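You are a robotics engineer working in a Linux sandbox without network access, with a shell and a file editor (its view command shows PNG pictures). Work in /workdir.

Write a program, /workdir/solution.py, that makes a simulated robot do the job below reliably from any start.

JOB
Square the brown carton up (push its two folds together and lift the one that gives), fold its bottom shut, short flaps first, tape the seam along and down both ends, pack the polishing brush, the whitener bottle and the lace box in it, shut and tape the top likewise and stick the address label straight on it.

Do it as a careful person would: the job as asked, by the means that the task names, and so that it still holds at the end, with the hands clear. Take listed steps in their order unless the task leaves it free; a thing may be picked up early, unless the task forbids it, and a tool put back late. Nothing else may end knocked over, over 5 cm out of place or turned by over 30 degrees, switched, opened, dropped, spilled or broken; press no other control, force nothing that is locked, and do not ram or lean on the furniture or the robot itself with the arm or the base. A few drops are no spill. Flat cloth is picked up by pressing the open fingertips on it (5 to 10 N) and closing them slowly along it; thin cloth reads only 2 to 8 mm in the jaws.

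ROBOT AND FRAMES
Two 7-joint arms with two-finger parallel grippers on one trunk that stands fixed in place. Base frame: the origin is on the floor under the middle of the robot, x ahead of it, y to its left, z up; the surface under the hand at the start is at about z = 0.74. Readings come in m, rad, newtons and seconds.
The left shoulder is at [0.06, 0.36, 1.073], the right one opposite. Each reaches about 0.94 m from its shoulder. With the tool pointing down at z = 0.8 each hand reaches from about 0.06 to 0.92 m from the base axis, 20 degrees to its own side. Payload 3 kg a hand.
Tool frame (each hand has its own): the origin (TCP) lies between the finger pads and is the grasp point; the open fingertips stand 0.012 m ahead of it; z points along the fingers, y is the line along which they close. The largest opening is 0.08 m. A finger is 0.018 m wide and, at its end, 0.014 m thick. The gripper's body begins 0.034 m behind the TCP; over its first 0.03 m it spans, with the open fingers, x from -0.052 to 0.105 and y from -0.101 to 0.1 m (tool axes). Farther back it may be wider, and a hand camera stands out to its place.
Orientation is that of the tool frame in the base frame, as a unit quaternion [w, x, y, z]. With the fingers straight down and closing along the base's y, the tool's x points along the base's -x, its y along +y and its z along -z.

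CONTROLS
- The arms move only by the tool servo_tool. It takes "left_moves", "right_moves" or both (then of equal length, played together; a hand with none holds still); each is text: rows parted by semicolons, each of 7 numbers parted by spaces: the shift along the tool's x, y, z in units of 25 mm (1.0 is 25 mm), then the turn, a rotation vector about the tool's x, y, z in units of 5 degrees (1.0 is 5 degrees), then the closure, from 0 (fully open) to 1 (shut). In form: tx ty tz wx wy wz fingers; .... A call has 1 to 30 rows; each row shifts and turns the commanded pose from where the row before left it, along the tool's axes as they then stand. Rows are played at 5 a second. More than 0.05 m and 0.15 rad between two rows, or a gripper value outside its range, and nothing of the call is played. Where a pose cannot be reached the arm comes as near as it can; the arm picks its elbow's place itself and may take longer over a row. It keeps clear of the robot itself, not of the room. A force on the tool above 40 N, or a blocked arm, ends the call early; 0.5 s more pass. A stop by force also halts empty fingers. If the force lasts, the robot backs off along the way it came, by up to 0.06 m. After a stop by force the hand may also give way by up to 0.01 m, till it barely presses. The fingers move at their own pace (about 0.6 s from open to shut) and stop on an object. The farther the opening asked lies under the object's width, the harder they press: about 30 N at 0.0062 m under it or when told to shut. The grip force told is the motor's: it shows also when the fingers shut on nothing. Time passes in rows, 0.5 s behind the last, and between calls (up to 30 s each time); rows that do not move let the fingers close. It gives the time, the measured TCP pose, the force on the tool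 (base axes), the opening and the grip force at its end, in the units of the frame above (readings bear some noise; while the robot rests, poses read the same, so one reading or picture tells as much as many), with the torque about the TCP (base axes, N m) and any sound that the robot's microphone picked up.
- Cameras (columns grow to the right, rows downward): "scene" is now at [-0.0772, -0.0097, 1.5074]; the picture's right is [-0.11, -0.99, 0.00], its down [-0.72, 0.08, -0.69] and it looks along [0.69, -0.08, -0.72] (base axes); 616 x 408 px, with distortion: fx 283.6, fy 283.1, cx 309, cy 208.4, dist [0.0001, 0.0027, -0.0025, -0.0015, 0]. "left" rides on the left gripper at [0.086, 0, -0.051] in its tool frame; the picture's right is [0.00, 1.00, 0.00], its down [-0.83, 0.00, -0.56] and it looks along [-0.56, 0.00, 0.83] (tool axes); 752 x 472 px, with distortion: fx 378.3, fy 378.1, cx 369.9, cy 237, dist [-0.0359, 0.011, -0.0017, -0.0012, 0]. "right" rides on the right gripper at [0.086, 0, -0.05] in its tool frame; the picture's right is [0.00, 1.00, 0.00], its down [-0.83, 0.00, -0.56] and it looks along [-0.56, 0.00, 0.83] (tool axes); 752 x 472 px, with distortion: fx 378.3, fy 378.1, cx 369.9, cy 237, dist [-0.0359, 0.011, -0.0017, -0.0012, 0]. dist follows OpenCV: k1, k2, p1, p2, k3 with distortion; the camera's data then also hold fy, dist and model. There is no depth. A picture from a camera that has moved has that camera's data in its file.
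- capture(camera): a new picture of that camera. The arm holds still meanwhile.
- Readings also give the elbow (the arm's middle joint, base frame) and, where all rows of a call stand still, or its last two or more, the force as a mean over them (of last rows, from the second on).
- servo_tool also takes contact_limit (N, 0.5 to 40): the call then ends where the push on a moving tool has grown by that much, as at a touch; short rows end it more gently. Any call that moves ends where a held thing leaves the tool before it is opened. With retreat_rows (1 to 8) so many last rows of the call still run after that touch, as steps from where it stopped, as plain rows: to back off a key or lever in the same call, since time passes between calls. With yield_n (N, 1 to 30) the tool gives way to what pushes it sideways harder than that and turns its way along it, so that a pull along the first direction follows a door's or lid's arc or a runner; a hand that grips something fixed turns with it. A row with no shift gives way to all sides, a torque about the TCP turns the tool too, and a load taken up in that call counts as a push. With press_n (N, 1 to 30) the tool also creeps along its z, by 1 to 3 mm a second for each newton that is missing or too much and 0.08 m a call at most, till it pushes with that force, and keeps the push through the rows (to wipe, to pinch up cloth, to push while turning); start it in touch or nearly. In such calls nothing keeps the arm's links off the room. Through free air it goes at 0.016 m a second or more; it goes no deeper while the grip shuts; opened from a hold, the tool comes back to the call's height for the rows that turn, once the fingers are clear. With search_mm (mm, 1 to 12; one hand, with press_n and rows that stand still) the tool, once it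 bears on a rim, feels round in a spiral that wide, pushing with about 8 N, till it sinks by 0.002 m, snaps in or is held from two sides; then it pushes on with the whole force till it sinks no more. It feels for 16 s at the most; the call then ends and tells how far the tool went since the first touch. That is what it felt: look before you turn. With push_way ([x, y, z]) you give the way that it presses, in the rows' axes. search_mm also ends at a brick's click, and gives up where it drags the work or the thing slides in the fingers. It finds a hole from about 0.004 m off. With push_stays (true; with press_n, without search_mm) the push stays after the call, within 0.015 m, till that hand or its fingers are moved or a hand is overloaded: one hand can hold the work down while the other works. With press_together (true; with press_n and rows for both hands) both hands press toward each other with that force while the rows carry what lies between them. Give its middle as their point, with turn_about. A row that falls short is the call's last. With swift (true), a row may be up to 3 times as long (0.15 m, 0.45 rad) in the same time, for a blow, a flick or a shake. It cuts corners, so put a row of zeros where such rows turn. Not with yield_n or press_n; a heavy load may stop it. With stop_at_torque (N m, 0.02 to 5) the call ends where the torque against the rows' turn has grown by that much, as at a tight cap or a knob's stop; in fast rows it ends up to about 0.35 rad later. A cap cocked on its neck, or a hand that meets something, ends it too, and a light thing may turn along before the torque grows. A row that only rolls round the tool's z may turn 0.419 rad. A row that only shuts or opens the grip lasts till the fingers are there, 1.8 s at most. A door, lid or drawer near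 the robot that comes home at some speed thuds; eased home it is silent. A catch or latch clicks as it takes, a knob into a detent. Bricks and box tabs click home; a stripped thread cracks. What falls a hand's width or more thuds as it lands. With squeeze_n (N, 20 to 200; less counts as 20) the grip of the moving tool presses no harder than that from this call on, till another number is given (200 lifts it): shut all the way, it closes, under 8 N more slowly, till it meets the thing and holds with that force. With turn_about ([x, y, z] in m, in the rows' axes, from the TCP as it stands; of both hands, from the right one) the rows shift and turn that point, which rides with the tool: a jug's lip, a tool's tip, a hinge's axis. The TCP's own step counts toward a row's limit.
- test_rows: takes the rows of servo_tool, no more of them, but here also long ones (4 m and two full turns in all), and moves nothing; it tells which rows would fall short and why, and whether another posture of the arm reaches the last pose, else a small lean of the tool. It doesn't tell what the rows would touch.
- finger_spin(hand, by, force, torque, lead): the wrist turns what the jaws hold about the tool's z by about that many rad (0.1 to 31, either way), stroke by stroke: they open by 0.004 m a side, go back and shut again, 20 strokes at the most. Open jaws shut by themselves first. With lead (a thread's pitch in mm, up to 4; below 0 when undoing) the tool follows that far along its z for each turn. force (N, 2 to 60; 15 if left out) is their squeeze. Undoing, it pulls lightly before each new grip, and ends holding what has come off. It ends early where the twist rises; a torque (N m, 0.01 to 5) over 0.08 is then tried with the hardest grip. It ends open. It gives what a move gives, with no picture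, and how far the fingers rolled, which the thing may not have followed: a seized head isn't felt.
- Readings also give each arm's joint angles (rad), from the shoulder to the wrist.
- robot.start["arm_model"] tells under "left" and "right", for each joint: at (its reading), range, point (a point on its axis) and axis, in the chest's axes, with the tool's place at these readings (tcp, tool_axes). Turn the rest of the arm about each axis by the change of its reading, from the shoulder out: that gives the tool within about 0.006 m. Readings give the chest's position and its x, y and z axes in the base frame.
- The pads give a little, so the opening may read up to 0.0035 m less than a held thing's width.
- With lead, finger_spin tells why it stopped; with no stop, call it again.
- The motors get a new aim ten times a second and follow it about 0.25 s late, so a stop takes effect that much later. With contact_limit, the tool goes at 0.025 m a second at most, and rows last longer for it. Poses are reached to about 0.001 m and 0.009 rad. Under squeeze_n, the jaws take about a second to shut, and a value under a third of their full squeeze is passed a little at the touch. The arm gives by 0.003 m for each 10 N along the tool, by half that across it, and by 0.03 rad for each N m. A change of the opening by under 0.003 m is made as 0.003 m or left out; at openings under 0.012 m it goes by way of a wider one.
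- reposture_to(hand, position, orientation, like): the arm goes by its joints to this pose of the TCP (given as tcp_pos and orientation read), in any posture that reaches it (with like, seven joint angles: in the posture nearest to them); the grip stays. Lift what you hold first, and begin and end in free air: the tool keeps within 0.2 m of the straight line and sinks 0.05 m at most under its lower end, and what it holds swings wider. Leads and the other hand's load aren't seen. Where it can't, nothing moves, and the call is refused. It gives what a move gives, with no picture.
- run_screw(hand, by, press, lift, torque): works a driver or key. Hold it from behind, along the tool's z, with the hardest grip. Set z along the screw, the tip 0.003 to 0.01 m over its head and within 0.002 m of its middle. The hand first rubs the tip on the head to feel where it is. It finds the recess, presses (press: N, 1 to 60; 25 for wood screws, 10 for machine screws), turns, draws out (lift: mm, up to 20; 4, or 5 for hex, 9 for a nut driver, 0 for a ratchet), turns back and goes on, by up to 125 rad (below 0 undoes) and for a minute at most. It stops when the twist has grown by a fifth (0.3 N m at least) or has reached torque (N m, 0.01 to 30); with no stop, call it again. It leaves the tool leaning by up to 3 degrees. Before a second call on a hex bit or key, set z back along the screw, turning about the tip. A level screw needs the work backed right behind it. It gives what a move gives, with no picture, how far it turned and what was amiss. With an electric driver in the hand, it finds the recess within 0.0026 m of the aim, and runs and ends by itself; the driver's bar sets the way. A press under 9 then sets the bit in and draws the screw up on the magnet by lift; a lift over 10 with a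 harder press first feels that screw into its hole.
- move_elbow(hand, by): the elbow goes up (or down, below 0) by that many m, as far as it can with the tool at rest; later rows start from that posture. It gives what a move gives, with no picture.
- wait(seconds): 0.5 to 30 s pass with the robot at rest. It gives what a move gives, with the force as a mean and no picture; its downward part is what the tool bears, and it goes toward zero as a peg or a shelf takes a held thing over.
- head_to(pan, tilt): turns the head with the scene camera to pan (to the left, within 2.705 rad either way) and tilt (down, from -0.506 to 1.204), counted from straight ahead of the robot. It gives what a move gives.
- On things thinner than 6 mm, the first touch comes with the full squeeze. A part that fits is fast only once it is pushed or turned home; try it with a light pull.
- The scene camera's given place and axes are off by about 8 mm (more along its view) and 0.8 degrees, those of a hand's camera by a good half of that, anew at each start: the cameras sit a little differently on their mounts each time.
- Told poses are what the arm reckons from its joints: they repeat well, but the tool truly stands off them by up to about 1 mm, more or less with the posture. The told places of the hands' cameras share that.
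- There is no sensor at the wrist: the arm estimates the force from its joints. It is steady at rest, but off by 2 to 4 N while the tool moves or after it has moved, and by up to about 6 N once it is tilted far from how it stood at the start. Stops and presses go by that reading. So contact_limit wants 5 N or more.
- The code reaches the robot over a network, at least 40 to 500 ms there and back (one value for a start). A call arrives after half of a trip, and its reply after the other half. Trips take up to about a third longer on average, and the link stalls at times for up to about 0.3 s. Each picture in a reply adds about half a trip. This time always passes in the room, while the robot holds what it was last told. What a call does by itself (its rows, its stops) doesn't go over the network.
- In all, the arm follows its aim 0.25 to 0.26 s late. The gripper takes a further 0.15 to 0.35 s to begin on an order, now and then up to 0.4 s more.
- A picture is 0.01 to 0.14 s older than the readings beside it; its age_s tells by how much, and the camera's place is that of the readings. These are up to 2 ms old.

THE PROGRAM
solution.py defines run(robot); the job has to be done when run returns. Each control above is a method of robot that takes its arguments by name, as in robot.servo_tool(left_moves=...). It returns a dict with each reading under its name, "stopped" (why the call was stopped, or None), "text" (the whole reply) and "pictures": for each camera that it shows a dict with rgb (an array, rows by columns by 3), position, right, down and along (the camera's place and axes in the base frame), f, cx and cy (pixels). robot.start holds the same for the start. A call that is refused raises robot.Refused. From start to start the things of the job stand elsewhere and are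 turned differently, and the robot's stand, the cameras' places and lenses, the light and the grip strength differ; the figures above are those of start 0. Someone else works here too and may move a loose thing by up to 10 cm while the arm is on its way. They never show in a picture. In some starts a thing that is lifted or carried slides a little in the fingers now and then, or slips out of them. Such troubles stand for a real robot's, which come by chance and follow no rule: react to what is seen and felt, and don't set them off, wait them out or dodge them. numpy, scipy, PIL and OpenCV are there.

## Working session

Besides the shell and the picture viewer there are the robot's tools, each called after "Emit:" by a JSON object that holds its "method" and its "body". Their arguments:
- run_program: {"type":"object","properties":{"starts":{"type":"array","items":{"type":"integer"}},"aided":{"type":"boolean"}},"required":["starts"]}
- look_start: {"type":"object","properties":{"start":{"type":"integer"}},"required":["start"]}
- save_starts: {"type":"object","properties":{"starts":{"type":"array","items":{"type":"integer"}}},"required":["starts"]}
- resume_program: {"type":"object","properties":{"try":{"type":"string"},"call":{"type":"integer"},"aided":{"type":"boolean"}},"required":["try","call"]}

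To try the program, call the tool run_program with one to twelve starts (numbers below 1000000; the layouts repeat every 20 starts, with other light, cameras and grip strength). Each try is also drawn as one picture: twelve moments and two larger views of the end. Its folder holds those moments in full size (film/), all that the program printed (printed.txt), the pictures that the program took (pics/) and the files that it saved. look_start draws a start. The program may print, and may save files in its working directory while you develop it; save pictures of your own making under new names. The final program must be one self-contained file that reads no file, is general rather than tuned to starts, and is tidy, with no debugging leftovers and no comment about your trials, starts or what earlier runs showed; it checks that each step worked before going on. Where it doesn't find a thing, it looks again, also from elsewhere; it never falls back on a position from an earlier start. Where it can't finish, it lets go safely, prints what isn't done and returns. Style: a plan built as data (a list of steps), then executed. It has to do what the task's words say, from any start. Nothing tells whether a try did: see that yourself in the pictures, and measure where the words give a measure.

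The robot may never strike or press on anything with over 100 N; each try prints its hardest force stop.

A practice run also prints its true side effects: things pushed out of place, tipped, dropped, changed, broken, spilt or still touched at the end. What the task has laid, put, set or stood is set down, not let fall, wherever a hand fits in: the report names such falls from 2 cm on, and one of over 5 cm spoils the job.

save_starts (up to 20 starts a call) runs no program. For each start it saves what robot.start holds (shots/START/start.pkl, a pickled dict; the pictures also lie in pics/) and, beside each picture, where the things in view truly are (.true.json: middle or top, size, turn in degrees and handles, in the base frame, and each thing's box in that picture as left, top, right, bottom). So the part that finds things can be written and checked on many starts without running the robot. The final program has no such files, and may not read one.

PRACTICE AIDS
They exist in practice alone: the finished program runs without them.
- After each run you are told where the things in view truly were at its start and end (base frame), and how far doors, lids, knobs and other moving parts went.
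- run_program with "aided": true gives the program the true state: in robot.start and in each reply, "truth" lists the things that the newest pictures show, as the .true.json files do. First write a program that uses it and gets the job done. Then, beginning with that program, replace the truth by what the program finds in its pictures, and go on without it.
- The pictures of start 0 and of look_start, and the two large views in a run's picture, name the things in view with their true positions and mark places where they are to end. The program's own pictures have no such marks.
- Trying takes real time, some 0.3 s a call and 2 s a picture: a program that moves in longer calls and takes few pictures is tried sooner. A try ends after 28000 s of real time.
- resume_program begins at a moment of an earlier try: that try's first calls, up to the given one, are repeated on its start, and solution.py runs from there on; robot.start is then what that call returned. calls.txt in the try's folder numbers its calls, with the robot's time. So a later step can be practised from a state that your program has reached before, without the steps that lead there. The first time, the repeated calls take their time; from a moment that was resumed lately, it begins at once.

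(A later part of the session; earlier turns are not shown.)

```bash
cd /workdir && ls parts dev runs && wc -l parts/* dev/*
```

```text
dev:
aid.py
base0.py
base1.py
exp021.py
kin.py
last.sh
mont.py
ortho.py
pic.py
t1.py
t2.py
t3.py
t4.py
t_kin.py

parts:
10_geometry.py
20_arm.py
30_planner.py
40_hands.py
50_ways.py

runs:
002_start4
003_start4
004_start4
005_start4
006_start4
007_start4
008_start4
009_start1
010_start1
011_start1
012_start1
013_start1
014_start1
015_start1
016_start1
017_start1
018_start1
019_start1
020_start1
021_start1
022_start1
023_start1
  104 parts/10_geometry.py
   97 parts/20_arm.py
   96 parts/30_planner.py
  158 parts/40_hands.py
  114 parts/50_ways.py
   22 dev/aid.py
   44 dev/base0.py
   98 dev/base1.py
  133 dev/exp021.py
   78 dev/kin.py
    3 dev/last.sh
   16 dev/mont.py
   22 dev/ortho.py
   15 dev/pic.py
   27 dev/t1.py
    4 dev/t2.py
   12 dev/t3.py
   18 dev/t4.py
   20 dev/t_kin.py
 1081 total
```

```bash
cd /workdir && cat parts/10_geometry.py parts/20_arm.py parts/30_planner.py
```

```text
import math
from collections import namedtuple

import cv2
import numpy as np
from scipy.optimize import least_squares
from scipy.spatial.transform import Rotation

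HANDS = ("left", "right")
OTHER = {"left": "right", "right": "left"}
TABLE = 0.74
TIP = 0.012
OPEN = 0.08
X, Y, Z = np.eye(3)

Pose = namedtuple("Pose", "p R gap")
Block = namedtuple("Block", "centre axes half")


class Trouble(Exception):
    """A step did not work out."""


# ---------------------------------------------------------------- geometry

def vec(*values):
    return np.array(values, float)


def unit(v):
    return np.asarray(v, float) / np.linalg.norm(v)


def sin(degrees):
    return math.sin(math.radians(degrees))


def cos(degrees):
    return math.cos(math.radians(degrees))


def heading(degrees):
    return vec(cos(degrees), sin(degrees), 0)


def bearing(v):
    return math.degrees(math.atan2(v[1], v[0]))


def wrap(degrees, period=360):
    return (degrees + period / 2) % period - period / 2


def cross(a, b):
    return vec(a[1] * b[2] - a[2] * b[1], a[2] * b[0] - a[0] * b[2], a[0] * b[1] - a[1] * b[0])


def turn(axis, degrees):
    """The matrix of a turn about a unit axis."""
    K = np.array([[0, -axis[2], axis[1]], [axis[2], 0, -axis[0]], [-axis[1], axis[0], 0]])
    return np.eye(3) + sin(degrees) * K + (1 - cos(degrees)) * K @ K


def tool_axes(fingers, camera):
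    """The tool's axes with the fingers along one direction and the camera towards another."""
    z = unit(fingers)
    x = unit(camera - z * (camera @ z))
    return np.column_stack([x, cross(z, x), z])


def leaning(towards, degrees):
    """The fingers' direction when the wrist leans from upright towards a level direction."""
    return -Z * cos(degrees) - towards * sin(degrees)


def placed(point, R, own, gap):
    """The pose that brings a point of the tool (own, in its axes) to a point of the room."""
    return Pose(point - R @ own, R, gap)


def shifted(pose, by, gap=None):
    return Pose(pose.p + by, pose.R, pose.gap if gap is None else gap)


def upright_block(xy, yaw, length, width, low, high):
    return Block(vec(xy[0], xy[1], (low + high) / 2), turn(Z, yaw), vec(length, width, high - low) / 2)


def clearance(centres, radii, blocks):
    """The least distance from balls (... x m x 3) to any of the blocks."""
    least = np.full(centres.shape[:-2], 1.0)
    for block in blocks:
        out = np.abs((centres - block.centre) @ block.axes) - block.half
        inside = np.minimum(np.maximum(np.maximum(out[..., 0], out[..., 1]), out[..., 2]), 0)
        np.maximum(out, 0, out=out)
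        least = np.minimum(least, (np.sqrt(np.einsum("...i,...i", out, out)) + inside - radii).min(-1))
    return least


def between(a, ra, b, rb):
    """The least distance between two sets of balls."""
    square = (a * a).sum(-1)[..., :, None] + (b * b).sum(-1)[..., None, :] - 2 * a @ b.swapaxes(-1, -2)
    return (np.sqrt(np.maximum(square, 0)) - ra[:, None] - rb).min((-1, -2))


# ---------------------------------------------------------------- the arms

def _hand_balls():
    fingers = [((0, s * y, z), r) for s in (-1, 1)
               for y, z, r in ((0.007, 0.004, 0.009), (0.011, -0.009, 0.010), (0.017, -0.023, 0.012))]
    body = [((0, y, -0.055), 0.022) for y in np.linspace(-0.08, 0.08, 7)]
    body += [((0, y, -0.08), 0.028) for y in np.linspace(-0.075, 0.075, 5)]
    body += [((-0.037, 0, -0.062), 0.021), ((0.093, 0, -0.06), 0.02), ((0.06, 0, -0.075), 0.012)]
    body += [((0, y, -0.12), 0.028) for y in (-0.06, 0.06)]
    body += [((0, 0, z), 0.048) for z in (-0.125, -0.165, -0.205, -0.24)]
    centres = np.array([c for c, _ in fingers + body], float)
    spread = np.zeros_like(centres)
    spread[:len(fingers), 1] = np.sign(centres[:len(fingers), 1]) / 2
    return centres, spread, np.array([r for _, r in fingers + body])


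HAND_CENTRES, HAND_SPREAD, HAND_RADII = _hand_balls()
FINGER_BALLS = 6
NO_LOAD = (np.zeros((0, 3)), np.zeros(0))
TRUNK = Block(vec(-0.14, 0, 1.0), np.eye(3), vec(0.14, 0.11, 0.6))


def hand_balls(p, R, gap, load=NO_LOAD):
    """Balls that cover the hand and what it carries, for arrays of poses."""
    own = np.concatenate([HAND_CENTRES, load[0]])
    spread = np.concatenate([HAND_SPREAD, 0 * load[0]])
    own = own + np.asarray(gap)[..., None, None] * spread
    return p[..., None, :] + own @ R.swapaxes(-1, -2), np.concatenate([HAND_RADII, load[1]])


class Arm:
    """Kinematics and a ball model of one arm, for many postures at once."""

    def __init__(self, model, chest):
        self.at = np.array(model["at"])
        self.low, self.high = np.array(model["range"]).T
        self.axis = np.array([unit(a) for a in model["axis"]])
        self.point = np.array(model["point"]) + chest
        self.tcp = np.array(model["tcp"]) + chest
        self.tool = Rotation.from_matrix(np.array(model["tool_axes"]).T).as_matrix()
        self.cross = np.array([np.cross(np.eye(3), a) for a in self.axis])
        self.inward = -np.sign(self.point[0, 1])
        self.base = self.point[0] - np.outer([0.0, 0.1, 0.2, 0.3], Z), vec(0.085, 0.072, 0.072, 0.09)

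    def forward(self, q):
        """Joint points, joint axes, TCP and tool axes of postures (n x 7)."""
        d = (q - self.at)[..., None, None]
        turns = np.eye(3) + np.sin(d) * self.cross + (1 - np.cos(d)) * (self.cross @ self.cross)
        R, t = np.broadcast_to(np.eye(3), (len(q), 3, 3)), np.zeros((len(q), 3))
        points, axes = np.empty((2, len(q), 7, 3))
        for i in range(7):
            points[:, i], axes[:, i] = R @ self.point[i] + t, R @ self.axis[i]
            R = R @ turns[:, i]
            t = points[:, i] - R @ self.point[i]
        return points, axes, R @ self.tcp + t, R @ self.tool

    def solve(self, q, p, R, steps, ease=0.0):
        """Postures near q that reach the poses, and their misses; ease draws them away from the joints' ends."""
        middle, half = (self.low + self.high) / 2, (self.high - self.low) / 2
        for k in range(steps + 1):
            points, axes, tcp, tool = self.forward(q)
            error = np.hstack([p - tcp, 0.3 * Rotation.from_matrix(R @ tool.swapaxes(1, 2)).as_rotvec()])
            if k == steps:
                return q, np.linalg.norm(error, axis=1)
            J = np.concatenate([np.cross(axes, tcp[:, None] - points), 0.3 * axes], 2)
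            u = (q - middle) / half
            free = -ease * (k < steps - 3) * (0.1 * u + 3 * u ** 7)
            rest = error - np.einsum("nij,ni->nj", J, free)
            step = (J @ np.linalg.solve(J.swapaxes(1, 2) @ J + 2e-4 * np.eye(6), rest[..., None]))[..., 0] + free
            q = np.clip(q + step / np.maximum(1, np.abs(step).max(1, keepdims=True) / 0.6), self.low, self.high)

    def slack(self, q):
        """How far a posture is from the nearest end of a joint, a stretched elbow counting as one."""
        return np.minimum(np.minimum(q - self.low, self.high - q).min(-1), 0.6 * (q[..., 3] - 0.55))

    def balls(self, q):
        """Balls that cover upper arm (5), forearm (5) and wrist (2)."""
        P, A, _, _ = self.forward(q.reshape(-1, 7))
        along = A[:, 4] * np.sign(np.sum(A[:, 4] * (P[:, 4] - P[:, 3]), 1))[:, None]
        out = [(P[:, 1] + k * (P[:, 2] - P[:, 1]), 0.064) for k in (0.3, 0.55, 0.8)]
        out += [(P[:, 3] + k * A[:, 3], 0.064) for k in (-0.05, 0.05)]
        out += [(P[:, 4] - k * along, 0.06) for k in (0.3, 0.23)]
        out += [(P[:, 4] - k * along + 0.075 * self.inward * A[:, 5], 0.04) for k in (0.16, 0.1, 0.05)]
        out += [(P[:, 4] + k * self.inward * A[:, 5], 0.055) for k in (0.0, 0.07)]
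        centres = np.stack([c for c, _ in out], 1)
        return centres.reshape(q.shape[:-1] + (len(out), 3)), np.array([r for _, r in out])

    def room(self, q, hand, blocks):
        """The arm's clearance from the blocks, from the trunk, from its own base and from its own hand."""
        centres, radii = self.balls(q)
        return np.minimum.reduce([
            clearance(centres, radii, [TRUNK, *blocks]),
            between(centres[..., 5:, :], radii[5:], *self.base),
            between(*hand, *self.base),
            between(*hand, centres[..., :9, :], radii[:9]) + 0.01])


# ---------------------------------------------------------------- choosing postures

Way = namedtuple("Way", "poses side cost note", defaults=(0, 0.0, None))
Choice = namedtuple("Choice", "way postures balls merit")


def merit(slack, room):
    """1 and more is comfortable, below 0 is impossible."""
    slack, room = (slack - 0.04) / 0.2, room / 0.02
    return np.minimum(np.minimum(slack, room), 1) + 0.1 * np.clip(slack, 0, 3) + 0.05 * np.clip(room, 0, 3)


class Planner:
    """Picks, among several ways to do a step, the one that leaves the arms most room."""

    def __init__(self, start):
        chest = np.array(start["chest position"])
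        self.arms = {h: Arm(start["arm_model"][h], chest) for h in HANDS}
        self.random = np.random.default_rng(0)

    def seeds(self, hand, targets, each):
        arm = self.arms[hand]
        n = len(targets) * each
        q = self.random.uniform([0, -0.6, -1.5, 1.2, -2.2, 0.4, arm.low[6] + 0.5],
                                [0, 0.9, 1.5, 2.6, 2.2, 2.2, arm.high[6] - 0.5], (n, 7))
        offset = np.repeat(targets, each, 0) - arm.point[0]
        q[:, 0] = arm.axis[0, 2] * np.arctan2(offset[:, 1], offset[:, 0]) - 0.7 * q[:, 2]
        return np.clip(q, arm.low, arm.high)

    def rate(self, hand, ways, blocks, bulk=(), load=NO_LOAD, each=12, posture=None):
        """Follows all ways from several postures, best first. Only the arm has to keep clear of the bulk."""
        arm = self.arms[hand]
        p = np.array([[pose.p for pose in way.poses] for way in ways])
        R = np.array([[pose.R for pose in way.poses] for way in ways])
        centres, radii = hand_balls(p, R, [[pose.gap for pose in way.poses] for way in ways], load)
        hand_room = 2 * clearance(centres, radii, [TRUNK, *blocks]).min(1)
        index = np.flatnonzero(hand_room > 0)
        if not len(index):
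            return []
        if posture is None:
            q = self.seeds(hand, p[index, 0], each)
            index = np.repeat(index, each)
            q, miss = arm.solve(q, p[index, 0], R[index, 0], 14, ease=0.15)
        else:
            q, miss = arm.solve(np.tile(posture, (len(index), 1)), p[index, 0], R[index, 0], 5)
        track = q[:, None]
        for k in range(1, p.shape[1] + 1):
            good = (miss < 0.003) & (arm.slack(q) > 0.04)
            index, track = index[good], track[good]
            if not len(index):
                return []
            if k < p.shape[1]:
                q, miss = arm.solve(track[:, -1], p[index, k], R[index, k], 3)
                miss += np.abs(q - track[:, -1]).max(1) > 1.0
                track = np.concatenate([track, q[:, None]], 1)
        floor = upright_block((0.6, 0), 0, 1.2, 3, 0, TABLE)._replace(centre=vec(0.8, 0, TABLE / 2))
        room = arm.room(track, (centres[index], radii), [floor, *blocks, *bulk]).min(1)
        worth = merit(arm.slack(track).min(1), np.minimum(room, hand_room[index]))
        worth -= np.array([way.cost for way in ways])[index] * (worth > 0) * np.minimum(worth, 1)
        worth *= 1 - 0.04 * np.abs(track[:, 0, :3] - vec(0, 0, 0)).sum(1)
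        links, link_radii = arm.balls(track)
        return [Choice(ways[index[i]], track[i],
                       (np.concatenate([links[i], centres[index[i]]], 1), np.concatenate([link_radii, radii])),
                       worth[i]) for i in np.argsort(-worth) if worth[i] > 0]

    @staticmethod
    def pair(lefts, rights, keep=14):
        """The best two choices, one for each hand, that belong together and keep clear of each other."""
        best, best_merit = None, 0
        for side in {choice.way.side for choice in lefts}:
            L, R = (varied([c for c in choices if c.way.side == side], keep) for choices in (lefts, rights))
            if not L or not R:
                continue
            right_balls = np.array([c.balls[0] for c in R])
            for left in L:
                if left.merit <= best_merit:
                    break
                room = between(*left.balls, right_balls, R[0].balls[1]).min(1)
                own = np.array([c.merit for c in R])
                worth = np.minimum(np.minimum(own, left.merit), room / 0.02) + 0.01 * (own + left.merit) * (room > 0)
                if worth.max() > best_merit:
                    best, best_merit = {"left": left, "right": R[worth.argmax()]}, worth.max()
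        return best, best_merit


def varied(choices, keep):
    """The best few choices, leaving out those that repeat a way in nearly the same posture."""
    kept = []
    for choice in choices:
        if all(c.way is not choice.way or np.abs(c.postures[0] - choice.postures[0]).max() > 0.45 for c in kept):
            kept.append(choice)
            if len(kept) == keep:
                break
    return kept
```

```bash
cd /workdir && cat parts/40_hands.py parts/50_ways.py dev/aid.py dev/t4.py make.sh
```

```text
# ---------------------------------------------------------------- moving

class Hands:
    """Drives both arms and keeps track of what they were told."""

    def __init__(self, robot):
        self.robot = robot
        self.planner = Planner(robot.start)
        self.now = robot.start
        self.aim = {h: self.pose(h) for h in HANDS}
        self.load = {h: NO_LOAD for h in HANDS}

    def pose(self, hand):
        w, x, y, z = self.now[hand + "_orientation"]
        return Pose(np.array(self.now[hand + "_tcp_pos"]), Rotation.from_quat([x, y, z, w]).as_matrix(),
                    self.now[hand + "_finger_gap"])

    def posture(self, hand):
        return np.array(self.now[hand + "_joint angles"])

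    def force(self, hand):
        return np.array(self.now[hand + "_contact_force"])

    def gap(self, hand):
        return self.now[hand + "_finger_gap"]

    def wait(self, seconds):
        self.now = self.robot.wait(seconds=seconds)

    def follow(self, tracks, step=0.04, swing=0.13, hold=0, **options):
        """Takes the hands through their poses together. Tells whether a touch ended it early."""
        rows = {h: [self.aim[h]] for h in tracks}
        for goals in zip(*tracks.values()):
            legs = {h: (rows[h][-1], goal, Rotation.from_matrix(rows[h][-1].R.T @ goal.R).as_rotvec())
                    for h, goal in zip(tracks, goals)}
            count = max(math.ceil(max(np.linalg.norm(b.p - a.p) / step, np.linalg.norm(w) / swing, 0.5) - 1e-6)
                        for a, b, w in legs.values())
            for h, (a, b, w) in legs.items():
                rows[h] += [Pose(a.p + (b.p - a.p) * k, a.R @ Rotation.from_rotvec(w * k).as_matrix(), b.gap)
                            for k in np.arange(1, count + 1) / count]
        for h in rows:
            rows[h] += [rows[h][-1]] * hold
        for first in range(0, len(next(iter(rows.values()))) - 1, 30):
            part = {h: rows[h][first:first + 31] for h in rows}
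            self.now = self.robot.servo_tool(**{h + "_moves": self.text(part[h]) for h in part}, **options)
            short = "out of reach" in self.now["text"]
            for h in part:
                free = short or self.now["stopped"] or "press_n" in options
                self.aim[h] = self.pose(h)._replace(gap=part[h][-1].gap) if free else part[h][-1]
            if short:
                raise Trouble(next(line for line in self.now["text"].split("\n") if "out of reach" in line))
            if self.now["stopped"]:
                if "contact_limit" in options and "changed by" in self.now["stopped"]:
                    return True
                raise Trouble(self.now["stopped"])
        return False

    @staticmethod
    def text(poses):
        rows = []
        for a, b in zip(poses, poses[1:]):
            spin = Rotation.from_matrix(a.R.T @ b.R).as_rotvec(degrees=True) / 5
            closure = min(1.0, max(0.0, 1 - b.gap / OPEN))
            rows.append(" ".join(f"{v:.5f}" for v in (*(a.R.T @ (b.p - a.p) / 0.025), *spin, closure)))
        return ";".join(rows)

    def move(self, hand, *poses, **options):
        return self.follow({hand: poses}, **options)

    def shift(self, hand, by, gap=None, **options):
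        return self.move(hand, shifted(self.aim[hand], by, gap), **options)

    def grip(self, gaps, hold=3, **options):
        self.follow({h: [self.aim[h]._replace(gap=gap)] for h, gap in gaps.items()}, hold=hold, **options)

    def balls(self, hand, q):
        """Balls that cover an arm, its hand and its load in postures q (n x 7)."""
        arm = self.planner.arms[hand]
        _, _, p, R = arm.forward(q)
        own = hand_balls(p, R, np.full(len(q), max(self.gap(hand), self.aim[hand].gap)), self.load[hand])
        links = arm.balls(q)
        return own, (np.concatenate([links[0], own[0]], 1), np.concatenate([links[1], own[1]]))

    def room(self, hand, q, other, blocks):
        own, whole = self.balls(hand, q)
        return np.minimum.reduce([clearance(*own, [TRUNK, *blocks]), self.planner.arms[hand].room(q, own, blocks),
                                  between(*whole, *self.balls(OTHER[hand], other[None])[1]) - 0.01])

    def route(self, hand, begin, end, other, blocks):
        """Postures to pass through so that the arm gets from begin to end clear of everything, or None."""
        arm, random = self.planner.arms[hand], self.planner.random
        needed = min(0.03, self.room(hand, np.array([begin, end]), other, blocks).min() - 0.004)
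        if needed < -0.025:
            return None
        k = np.linspace(0, 1, 14)[:, None]

        def free(a, b):
            line = a[..., None, :] + (b - a)[..., None, :] * k
            return self.room(hand, line.reshape(-1, 7), other, blocks).reshape(-1, len(k)).min(1) > needed

        if free(begin, end)[0]:
            return [end]
        for spread in (0.3, 0.6, 0.9):
            vias = begin + (end - begin) * random.uniform(0.1, 0.9, (120, 1)) + random.normal(0, spread, (120, 7))
            vias = vias[arm.slack(vias) > 0.15]
            vias = vias[np.argsort(np.linalg.norm(vias - begin, axis=1) + np.linalg.norm(vias - end, axis=1))]
            vias = vias[self.room(hand, vias, other, blocks) > 0.04]
            vias = vias[free(begin, vias)] if len(vias) else vias
            vias = vias[free(vias, end)] if len(vias) else vias
            if len(vias):
                return [vias[0], end]
        return None

    def swing(self, hand, route, last=None):
        """Goes through the postures by the joints, in legs short enough to stay on the checked line."""
        for end in route:
            begin = self.posture(hand)
            legs = math.ceil(np.abs((end - begin) * vec(1, 1, 1, 1, 0.7, 0.7, 0.4)).max() / 0.9)
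            for k in range(1, legs + 1):
                q = begin + (end - begin) * k / legs
                _, _, p, R = self.planner.arms[hand].forward(q[None])
                p, R = (last.p, last.R) if last and end is route[-1] and k == legs else (p[0], R[0])
                x, y, z, w = Rotation.from_matrix(R).as_quat()
                try:
                    self.now = self.robot.reposture_to(hand=hand, position=p.tolist(), orientation=[w, x, y, z],
                                                       like=q.tolist())
                except self.robot.Refused as refusal:
                    raise Trouble(f"the {hand} arm found no way: {refusal}") from None
                if self.now["stopped"]:
                    self.aim[hand] = self.pose(hand)._replace(gap=self.aim[hand].gap)
                    raise Trouble(self.now["stopped"])
                self.aim[hand] = Pose(p, R, self.aim[hand].gap)

    def parking(self, hand):
        """A posture high up on the arm's own side."""
        arm = self.planner.arms[hand]
        p, R = vec(0.42, -arm.inward * 0.40, 1.2), tool_axes(-Z, -X)
        return arm.solve(vec(0, -0.2, 0, 2.0, 0, 1.2, 0)[None], p, R, 12)[0][0]

    def take_up(self, choices, blocks):
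        """Brings the arms to the first postures of their choices, making way for each other where need be."""
        goals = [(h, c.postures[0], c.way.poses[0]) for h, c in choices.items()]
        parks = [(h, self.parking(h), None) for h in HANDS]
        for before in ([], parks[:1], parks[1:], parks, parks[::-1]):
            for order in (goals, goals[::-1])[:len(goals)]:
                q, routes = {h: self.posture(h) for h in HANDS}, []
                for hand, end, last in before + order:
                    routes.append((hand, self.route(hand, q[hand], end, q[OTHER[hand]], blocks), last))
                    if routes[-1][1] is None:
                        break
                    q[hand] = end
                else:
                    for hand, route, last in routes:
                        self.swing(hand, route, last)
                    return
        raise Trouble("the arms found no free way")


# ---------------------------------------------------------------- the carton and the ways to work on it

LENGTH, WIDTH, HEIGHT = 0.24, 0.17, 0.101
CARD, FLAP = 0.0035, 0.085
ROLLER, ROLLER_RADIUS = vec(0.142, -0.0495, 0), 0.012
GUN_GRIP = vec(-0.048, -0.017, 0)


class Carton:
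    """A squared carton: its middle on the table, the heading of its length and the height of its long hinges."""

    def __init__(self, middle, yaw, rim):
        self.middle, self.yaw, self.rim = vec(middle[0], middle[1], 0), yaw, rim
        self.along, self.across = heading(yaw), heading(yaw + 90)

    def at(self, along, across, up):
        return self.middle + along * self.along + across * self.across + (self.rim + up) * Z

    def block(self, up):
        return upright_block(self.middle, self.yaw, LENGTH + 2 * CARD, WIDTH + 2 * CARD, TABLE, self.rim + up)


def pressing(point, normal, R, off=0.0):
    """The pose in which the shut fingertips touch a surface at a point, or stand off it."""
    own = np.abs(normal @ R)
    return placed(point + normal * (0.009 * own[0] + 0.014 * own[1] + off), R, TIP * Z, 0.0)


def short_flap_ways(carton, hand):
    """The open hand's inner finger folds a short flap in and down, then creases it against its wall."""
    line = [(-0.025, 0.125), (-0.025, 0.065), (-0.01, 0.065), (0.015, 0.055), (0.03, 0.04), (0.04, 0.02), (0.042, 0),
            (0.042, -0.038), (0.023, -0.038), (0.042, -0.038), (0.042, 0.02), (0.03, 0.125)]
    ways = []
    for end in (1, -1):
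        out = end * carton.along
        for side in (1, -1):
            R = tool_axes(-Z, side * carton.across * cos(20) + out * sin(20))
            inner = vec(0, -0.047 * np.sign(R[:, 1] @ out), TIP)
            poses = [placed(carton.at(end * (LENGTH / 2 - d), 0, z - 0.004), R, inner, OPEN) for d, z in line]
            ways.append(Way(poses, end if hand == "left" else -end))
    return ways


def long_flap_ways(carton, hand):
    """The shut fingers push a long flap over from outside, press it and lift off."""
    line = [(0, 0.125, 0.03), (0, 0.066, 0.03), (0, 0.066, 0.004), (15, 0.066, 0), (35, 0.06, 0), (60, 0.052, 0),
            (78, 0.045, 0), (92, 0.042, 0), (50, 0.052, 0.004), (25, 0.08, 0.02), (0, 0.125, 0.03)]
    ways = []
    for side in (1, -1):
        out = side * carton.across
        holds = [(tool_axes(leaning(out, lean), turn(Z, yaw) @ out), 0.004 * abs(lean - 20) + 0.003 * abs(yaw))
                 for lean in (0, 15, 30, 45) for yaw in (-30, 0, 30)]
        for end in (1, -1):
            for skew in (0, 30, 60):
                towards = end * carton.along * cos(skew) + out * sin(skew)
                holds.append((tool_axes(leaning(towards, 24), towards), 0.15))
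        for R, cost in holds:
            poses = []
            for angle, radius, off in line:
                normal = out * cos(angle) + Z * sin(angle)
                point = carton.at(0, side * WIDTH / 2, 0) + radius * (Z * cos(angle) - out * sin(angle))
                poses.append(pressing(point, normal, R, CARD + off))
            ways.append(Way(poses, side if hand == "left" else -side, cost))
    return ways


def gun_in_tool(flip):
    """The gun's axes in the tool's."""
    return np.diag([flip * -1.0, flip, -1.0])


def gun_load(flip):
    balls = [(vec(0.036, 0.011, 0) + 0.028 * heading(a), 0.031) for a in range(0, 360, 60)]
    balls += [(ROLLER + z * Z, 0.015) for z in (-0.013, 0.013)] + [(vec(0.11, -0.032, 0), 0.028)]
    balls += [(vec(x, -0.017, 0), 0.02) for x in (-0.08, -0.11, -0.138)]
    return np.array([gun_in_tool(flip) @ (c - GUN_GRIP) for c, _ in balls]), np.array([r for _, r in balls])


def gun_pose(roller, travel, lean, flip):
    """The hand's pose with the roller at a point and the gun's handle leaning ahead by an angle."""
    x, y = -Z * cos(lean) - travel * sin(lean), Z * sin(lean) - travel * cos(lean)
    axes = np.column_stack([x, y, cross(x, y)])
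    return Pose(roller + axes @ (GUN_GRIP - ROLLER), axes @ gun_in_tool(flip), 0.0)


def tape_ways(carton, flip):
    end, r = LENGTH / 2 + CARD, ROLLER_RADIUS
    line = [(-end - 0.06, 0.05, -10), (-end - 0.035, -0.06, -10), (-end - r, -0.06, -10), (-end - r, 0, -5),
            (-end, r, 0), (-0.07, r, 5), (-0.07, r, 5), (-0.07, r, 5), (0, r, 20), (0.07, r, 35), (0.1, r, 42), (0.1, r, 42), (0.1, r, 42),
            (end, r, 50), (end + r, 0, 55), (end + r, -0.06, 55), (end + 0.02, -0.06, 30), (end + 0.06, 0.05, 30)]
    return [Way([gun_pose(carton.at(way * a, 0, CARD + z), way * carton.along, lean, flip) for a, z, lean in line], way)
            for way in (1, -1)]


def holding_ways(carton):
    """The spread fingers hold both long flaps down ahead of the gun, go round it and hold the carton behind it."""
    ways = []
    for way in (1, -1):
        travel, aside = way * carton.along, -way * carton.across
        for camera in (1, -1):
            for ahead, behind in ((0, 0), (20, 0), (0, -20), (20, -20), (20, 20), (-10, -20)):
                def over(a, out, up, lean):
                    R = tool_axes(leaning(travel, lean), camera * travel)
                    return placed(carton.at(way * a, 0, CARD + up + 0.009 * abs(sin(lean))) + out * aside, R, TIP * Z,
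                                  0.056)
                for wide in (0.14, 0.19):
                    poses = [over(0.06, 0, 0.11, ahead)] + [over(0.06, 0, 0, ahead)] * 5
                    poses += [over(0.06, 0, 0.06, ahead), over(0.06, wide, 0.08, ahead), over(0, wide, 0.08, 0)]
                    poses += [over(-0.06, wide, 0.08, behind)] * 2 + [over(-0.06, 0, 0.06, behind)]
                    poses += [over(-0.06, 0, 0, behind)] * 5 + [over(-0.06, 0, 0.11, behind)]
                    ways.append(Way(poses, way))
    return ways


MODEL={'left': {'at': [0.00977, -0.21817, 0.01344, 2.31099, 0.00332, 1.05016, 0.02251], 'range': [[-2.86234, 2.86234], [-1.72788, 1.72788], [-2.86234, 2.86234], [0.10472, 3.03687], [-2.86234, 2.86234], [-0.57596, 3.12414], [-3.64774, 2.07694]], 'point': [[0.06, 0.36, 0.0], [0.06, 0.36, 0.0], [-0.0084, 0.3607, 0.3085], [0.0721, 0.3588, 0.3264], [0.446, 0.3506, 0.2064], [0.446, 0.3506, 0.2064], [0.5339, 0.3487, 0.0993]], 'axis': [[0.0, 0.0, -1.0], [0.0098, 1.0, 0.0], [0.2164, -0.0021, -0.9763], [0.0228, 0.9997, 0.0029], [-0.8666, 0.0183, 0.4986], [0.0211, 0.9998, 0.0], [0.0014, 0.0, 1.0]], 'slides': [False, False, False, False, False, False, False], 'tcp': [0.5337, 0.3487, -0.0007], 'tool_axes': [[-1.0, -0.0013, 0.0014], [-0.0013, 1.0, 0.0], [-0.0014, 0.0, -1.0]]}, 'right': {'at': [0.19478, -0.11118, 0.09774, 2.18341, 0.01326, 1.06832, 0.28606], 'range': [[-2.86234, 2.86234], [-1.72788, 1.72788], [-2.86234, 2.86234], [0.10472, 3.03687], [-2.86234, 2.86234], [-0.57596, 3.12414], [-3.64774, 2.07694]], 'point': [[0.06, -0.36, 0.0], [0.06, -0.36, 0.0], [0.0256, -0.3668, 0.3141], [0.1041, -0.3431, 0.3232], [0.4649, -0.236, 0.2107], [0.4649, -0.236, 0.2107], [0.5493, -0.2111, 0.1037]], 'axis': [[0.0, 0.0, 1.0], [-0.1935, 0.9811, 0.0], [-0.1088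, -0.0215, 0.9938], [-0.2877, 0.9577, -0.0108], [0.841, 0.2472, -0.4812], [-0.2815, 0.9595, 0.0009], [0.0001, 0.0009, -1.0]], 'slides': [False, False, False, False, False, False, False], 'tcp': [0.5493, -0.211, 0.0037], 'tool_axes': [[-1.0, 0.0006, -0.0001], [0.0006, 1.0, 0.0009], [0.0001, 0.0009, -1.0]]}}
np.set_printoptions(precision=4,suppress=True,linewidth=200)
def begin(robot):
    robot.start.setdefault("arm_model",MODEL)
    if "left_tcp_pos" not in robot.start: robot.start.update(robot.wait(seconds=0.5))
    H=Hands(robot)
    for h in HANDS:
        if H.now[h+"_grasp_force"]>8: H.aim[h]=H.aim[h]._replace(gap=0.0)
    return H
def st(H,tag=""):
    T={t["name"]:t for t in H.now.get("truth",[])}
    c=T.get("brown carton",{}); g=T.get("red tape gun")
    o=" ".join("".join(w[0] for w in n.split()[2:]).upper()+"=%.0f"%t["now"] for n,t in T.items() if ("flap" in n and abs(t["now"])>2) or "left wall" in n)
    x=[{k:v for k,v in t.items() if k!="box"} for n,t in T.items() if "tape" in n and "gun" not in n]
    extra=[l for l in H.now["text"].split("\n") if not l.startswith(("left","right","chest","head","time_s"))]
    print(" ",tag,H.now["time_s"],H.force("left"),H.force("right"),c.get("centre"),c.get("yaw"),c.get("tilt"),o,("G",g["centre"],g.get("yaw"),g.get("tilt")) if g else "",x or "",extra or "")
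def snap(H,*cams):
    T={}
    for c in cams or ["scene"]:
        for t in H.robot.capture(camera=c).get("truth",[]): T[t["name"]]=t
    return T
import pickle,time,sys
for f in ('10_geometry','20_arm','30_planner','40_hands','50_ways'): exec(open(f'/workdir/parts/{f}.py').read())
S=pickle.load(open('/workdir/shots/1/start.pkl','rb')); P=Planner(S)
def test(c,yaw,rim,edge):
    K=Carton(c,yaw,rim)
    B=[upright_block((edge+0.67,0),0,0.5,3,0,1.0),upright_block((edge-1.0,-0.9),0,1.0,1.0,0,2)]
    out=[]
    for f in (short_flap_ways,long_flap_ways):
        out.append(P.pair(*[P.rate(h,f(K,h),B,[K.block(0.09)],each=6) for h in HANDS])[1])
    L=P.rate('left',holding_ways(K),B,[K.block(0)],each=5)
    r=[P.pair(L,P.rate('right',tape_ways(K,fl),B,[K.block(0)],gun_load(fl),each=40)) for fl in (1,-1)]
    out.append(max(x[1] for x in r))
    return out
if __name__=='__main__':
  print(' '*22,*['%7d'%y for y in range(30,166,15)])
  for c,edge in (((0.36,-0.15),0.22),((0.36,-0.3),0.22),((0.45,-0.12),0.33),((0.48,-0.28),0.33),((0.55,-0.2),0.42),((0.62,-0.15),0.5),((0.62,-0.3),0.5)):
    t=time.time()
    print('%-22s'%str((c,edge)),*['%7s'%''.join(str(min(9,int(10*v))) if v>0 else '.' for v in [*test(c,yaw,0.927,edge),*test(c,yaw,0.8445,edge)]) for yaw in range(30,166,15)],'%.0fs'%(time.time()-t))
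#!/bin/sh
# usage: make.sh extra...   concatenates parts and extras into solution.py
cd /workdir && cat parts/[0-8]*.py "$@" > solution.py && python3 -m py_compile solution.py
```

```bash
cd /workdir && ls my | head -80; ls runs/020_start1 runs/020_start1/pics; cat runs/020_start1/calls.txt | tail -15; cat shots/1/pics/000_scene.true.json | head -c 5000
```

```text
m.png
m2.png
m3.png
ortho.png
scenes0.png
scenes1.png
runs/020_start1:
calls.txt
film
film.png
pics
printed.txt
solution.py

runs/020_start1/pics:
086_right.json
086_right.png
089_right.json
089_right.png
095_right.json
095_right.png
096_scene.json
096_scene.png
53 125.5 s servo_tool
54 129.2 s servo_tool
55 132.2 s servo_tool
56 133.4 s servo_tool
57 135.3 s servo_tool
58 137.1 s servo_tool
59 137.5 s capture
60 140.1 s servo_tool
61 140.8 s capture
62 143.6 s servo_tool
63 145.5 s wait
64 148.5 s servo_tool
65 150.5 s wait
66 150.9 s capture
67 151.6 s capture
{"time_s": 0.0, "things": [{"name": "brown carton", "centre": [0.48, -0.065, 0.742], "size": [0.24, 0.101, 0.004], "yaw": -90.0, "tilt": 0, "foot_top_z": [0.74, 0.743]}, {"name": "polishing brush", "centre": [0.415, 0.125, 0.759], "size": [0.12, 0.042, 0.038], "yaw": 0.0, "tilt": 0, "foot_top_z": [0.74, 0.778], "box": [271, 204, 288, 241]}, {"name": "brown carton inside", "top": [0.435, -0.065, 0.828], "size": [0.228, 0.158], "yaw": -90.0}, {"name": "whitener bottle", "centre": [0.387, 0.207, 0.775], "size": [0.042, 0.042, 0.071], "yaw": 10.0, "tilt": 0, "foot_top_z": [0.74, 0.811], "box": [244, 216, 260, 238]}, {"name": "lace box", "centre": [0.353, 0.321, 0.755], "size": [0.085, 0.048, 0.03], "yaw": 67.0, "tilt": 0, "foot_top_z": [0.74, 0.77], "box": [197, 225, 231, 251]}, {"name": "address label", "centre": [0.59, 0.18, 0.815], "size": [0.076, 0.114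, 0.0], "yaw": -90.0, "tilt": 0, "foot_top_z": [0.814, 0.816], "box": [254, 158, 281, 183]}, {"name": "brown carton back top flap", "centre": [0.574, -0.235, 0.752], "handles": [[0.609, -0.235, 0.752]], "moves": "turns", "axis": [0.0, 1.0, 0.0], "pivot": [0.531, -0.235, 0.752], "now": 0.0, "shut_open": [90.0, 0.0], "box": [354, 178, 425, 199]}, {"name": "steel rod", "centre": [0.505, 0.452, 0.762], "size": [0.308, 0.012, 0.012], "yaw": 0.0, "tilt": 11, "foot_top_z": [0.755, 0.769], "box": [169, 164, 200, 237]}, {"name": "brown carton back wall", "centre": [0.48, -0.235, 0.752], "moves": "turns", "axis": [-1.0, 0.0, 0.0], "pivot": [0.48, -0.355, 0.75], "now": 178.0, "shut_open": [90.0, 0.0], "box": [354, 197, 432, 225]}, {"name": "steel rod", "centre": [0.505, 0.486, 0.762], "size": [0.308, 0.012, 0.012], "yaw": 0.0, "tilt": 11, "foot_top_z": [0.755, 0.769], "box": [158, 164, 191, 237]}, {"name": "label feeder", "centre": [0.616, 0.18, 0.777], "size": [0.12, 0.118, 0.075], "yaw": -90.0, "tilt": 0, "foot_top_z": [0.74, 0.815], "box": [249, 153, 289, 190]}, {"name": "steel rod", "centre": [0.505, 0.52, 0.762], "size": [0.308, 0.012, 0.012], "yaw": 0.0, "tilt": 11, "foot_top_z": [0.755, 0.769], "box": [147, 163, 182, 236]}, {"name": "brown carton back bottom flap", "centre": [0.386, -0.235, 0.752], "handles": [[0.352, -0.274, 0.752]], "moves": "turns", "axis": [0.0, -1.0, 0.0], "pivot": [0.429, -0.235, 0.752], "now": 0.0, "shut_open": [90.0, 0.0], "box": [357, 222, 437, 249]}, {"name": "brown carton front top flap", "centre": [0.574, -0.065, 0.742], "handles": [[0.609, -0.065, 0.742]], "moves": "turns", "axis": [0.0, -1.0, 0.0], "pivot": [0.531, -0.065, 0.742], "now": 0.0, "shut_open": [90.0, 0.0], "box": [352, 181, 354, 198]}, {"name": "steel rod", "centre": [0.505, 0.554,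 0.762], "size": [0.308, 0.012, 0.012], "yaw": 0.0, "tilt": 11, "foot_top_z": [0.755, 0.769], "box": [136, 163, 173, 236]}, {"name": "brown carton left top flap", "centre": [0.57, -0.03, 0.749], "handles": [[0.605, -0.03, 0.749]], "moves": "turns", "axis": [0.0, 1.0, -0.03], "pivot": [0.527, -0.03, 0.749], "now": 0.0, "shut_open": [90.0, 0.0], "box": [305, 179, 353, 199]}]}
```

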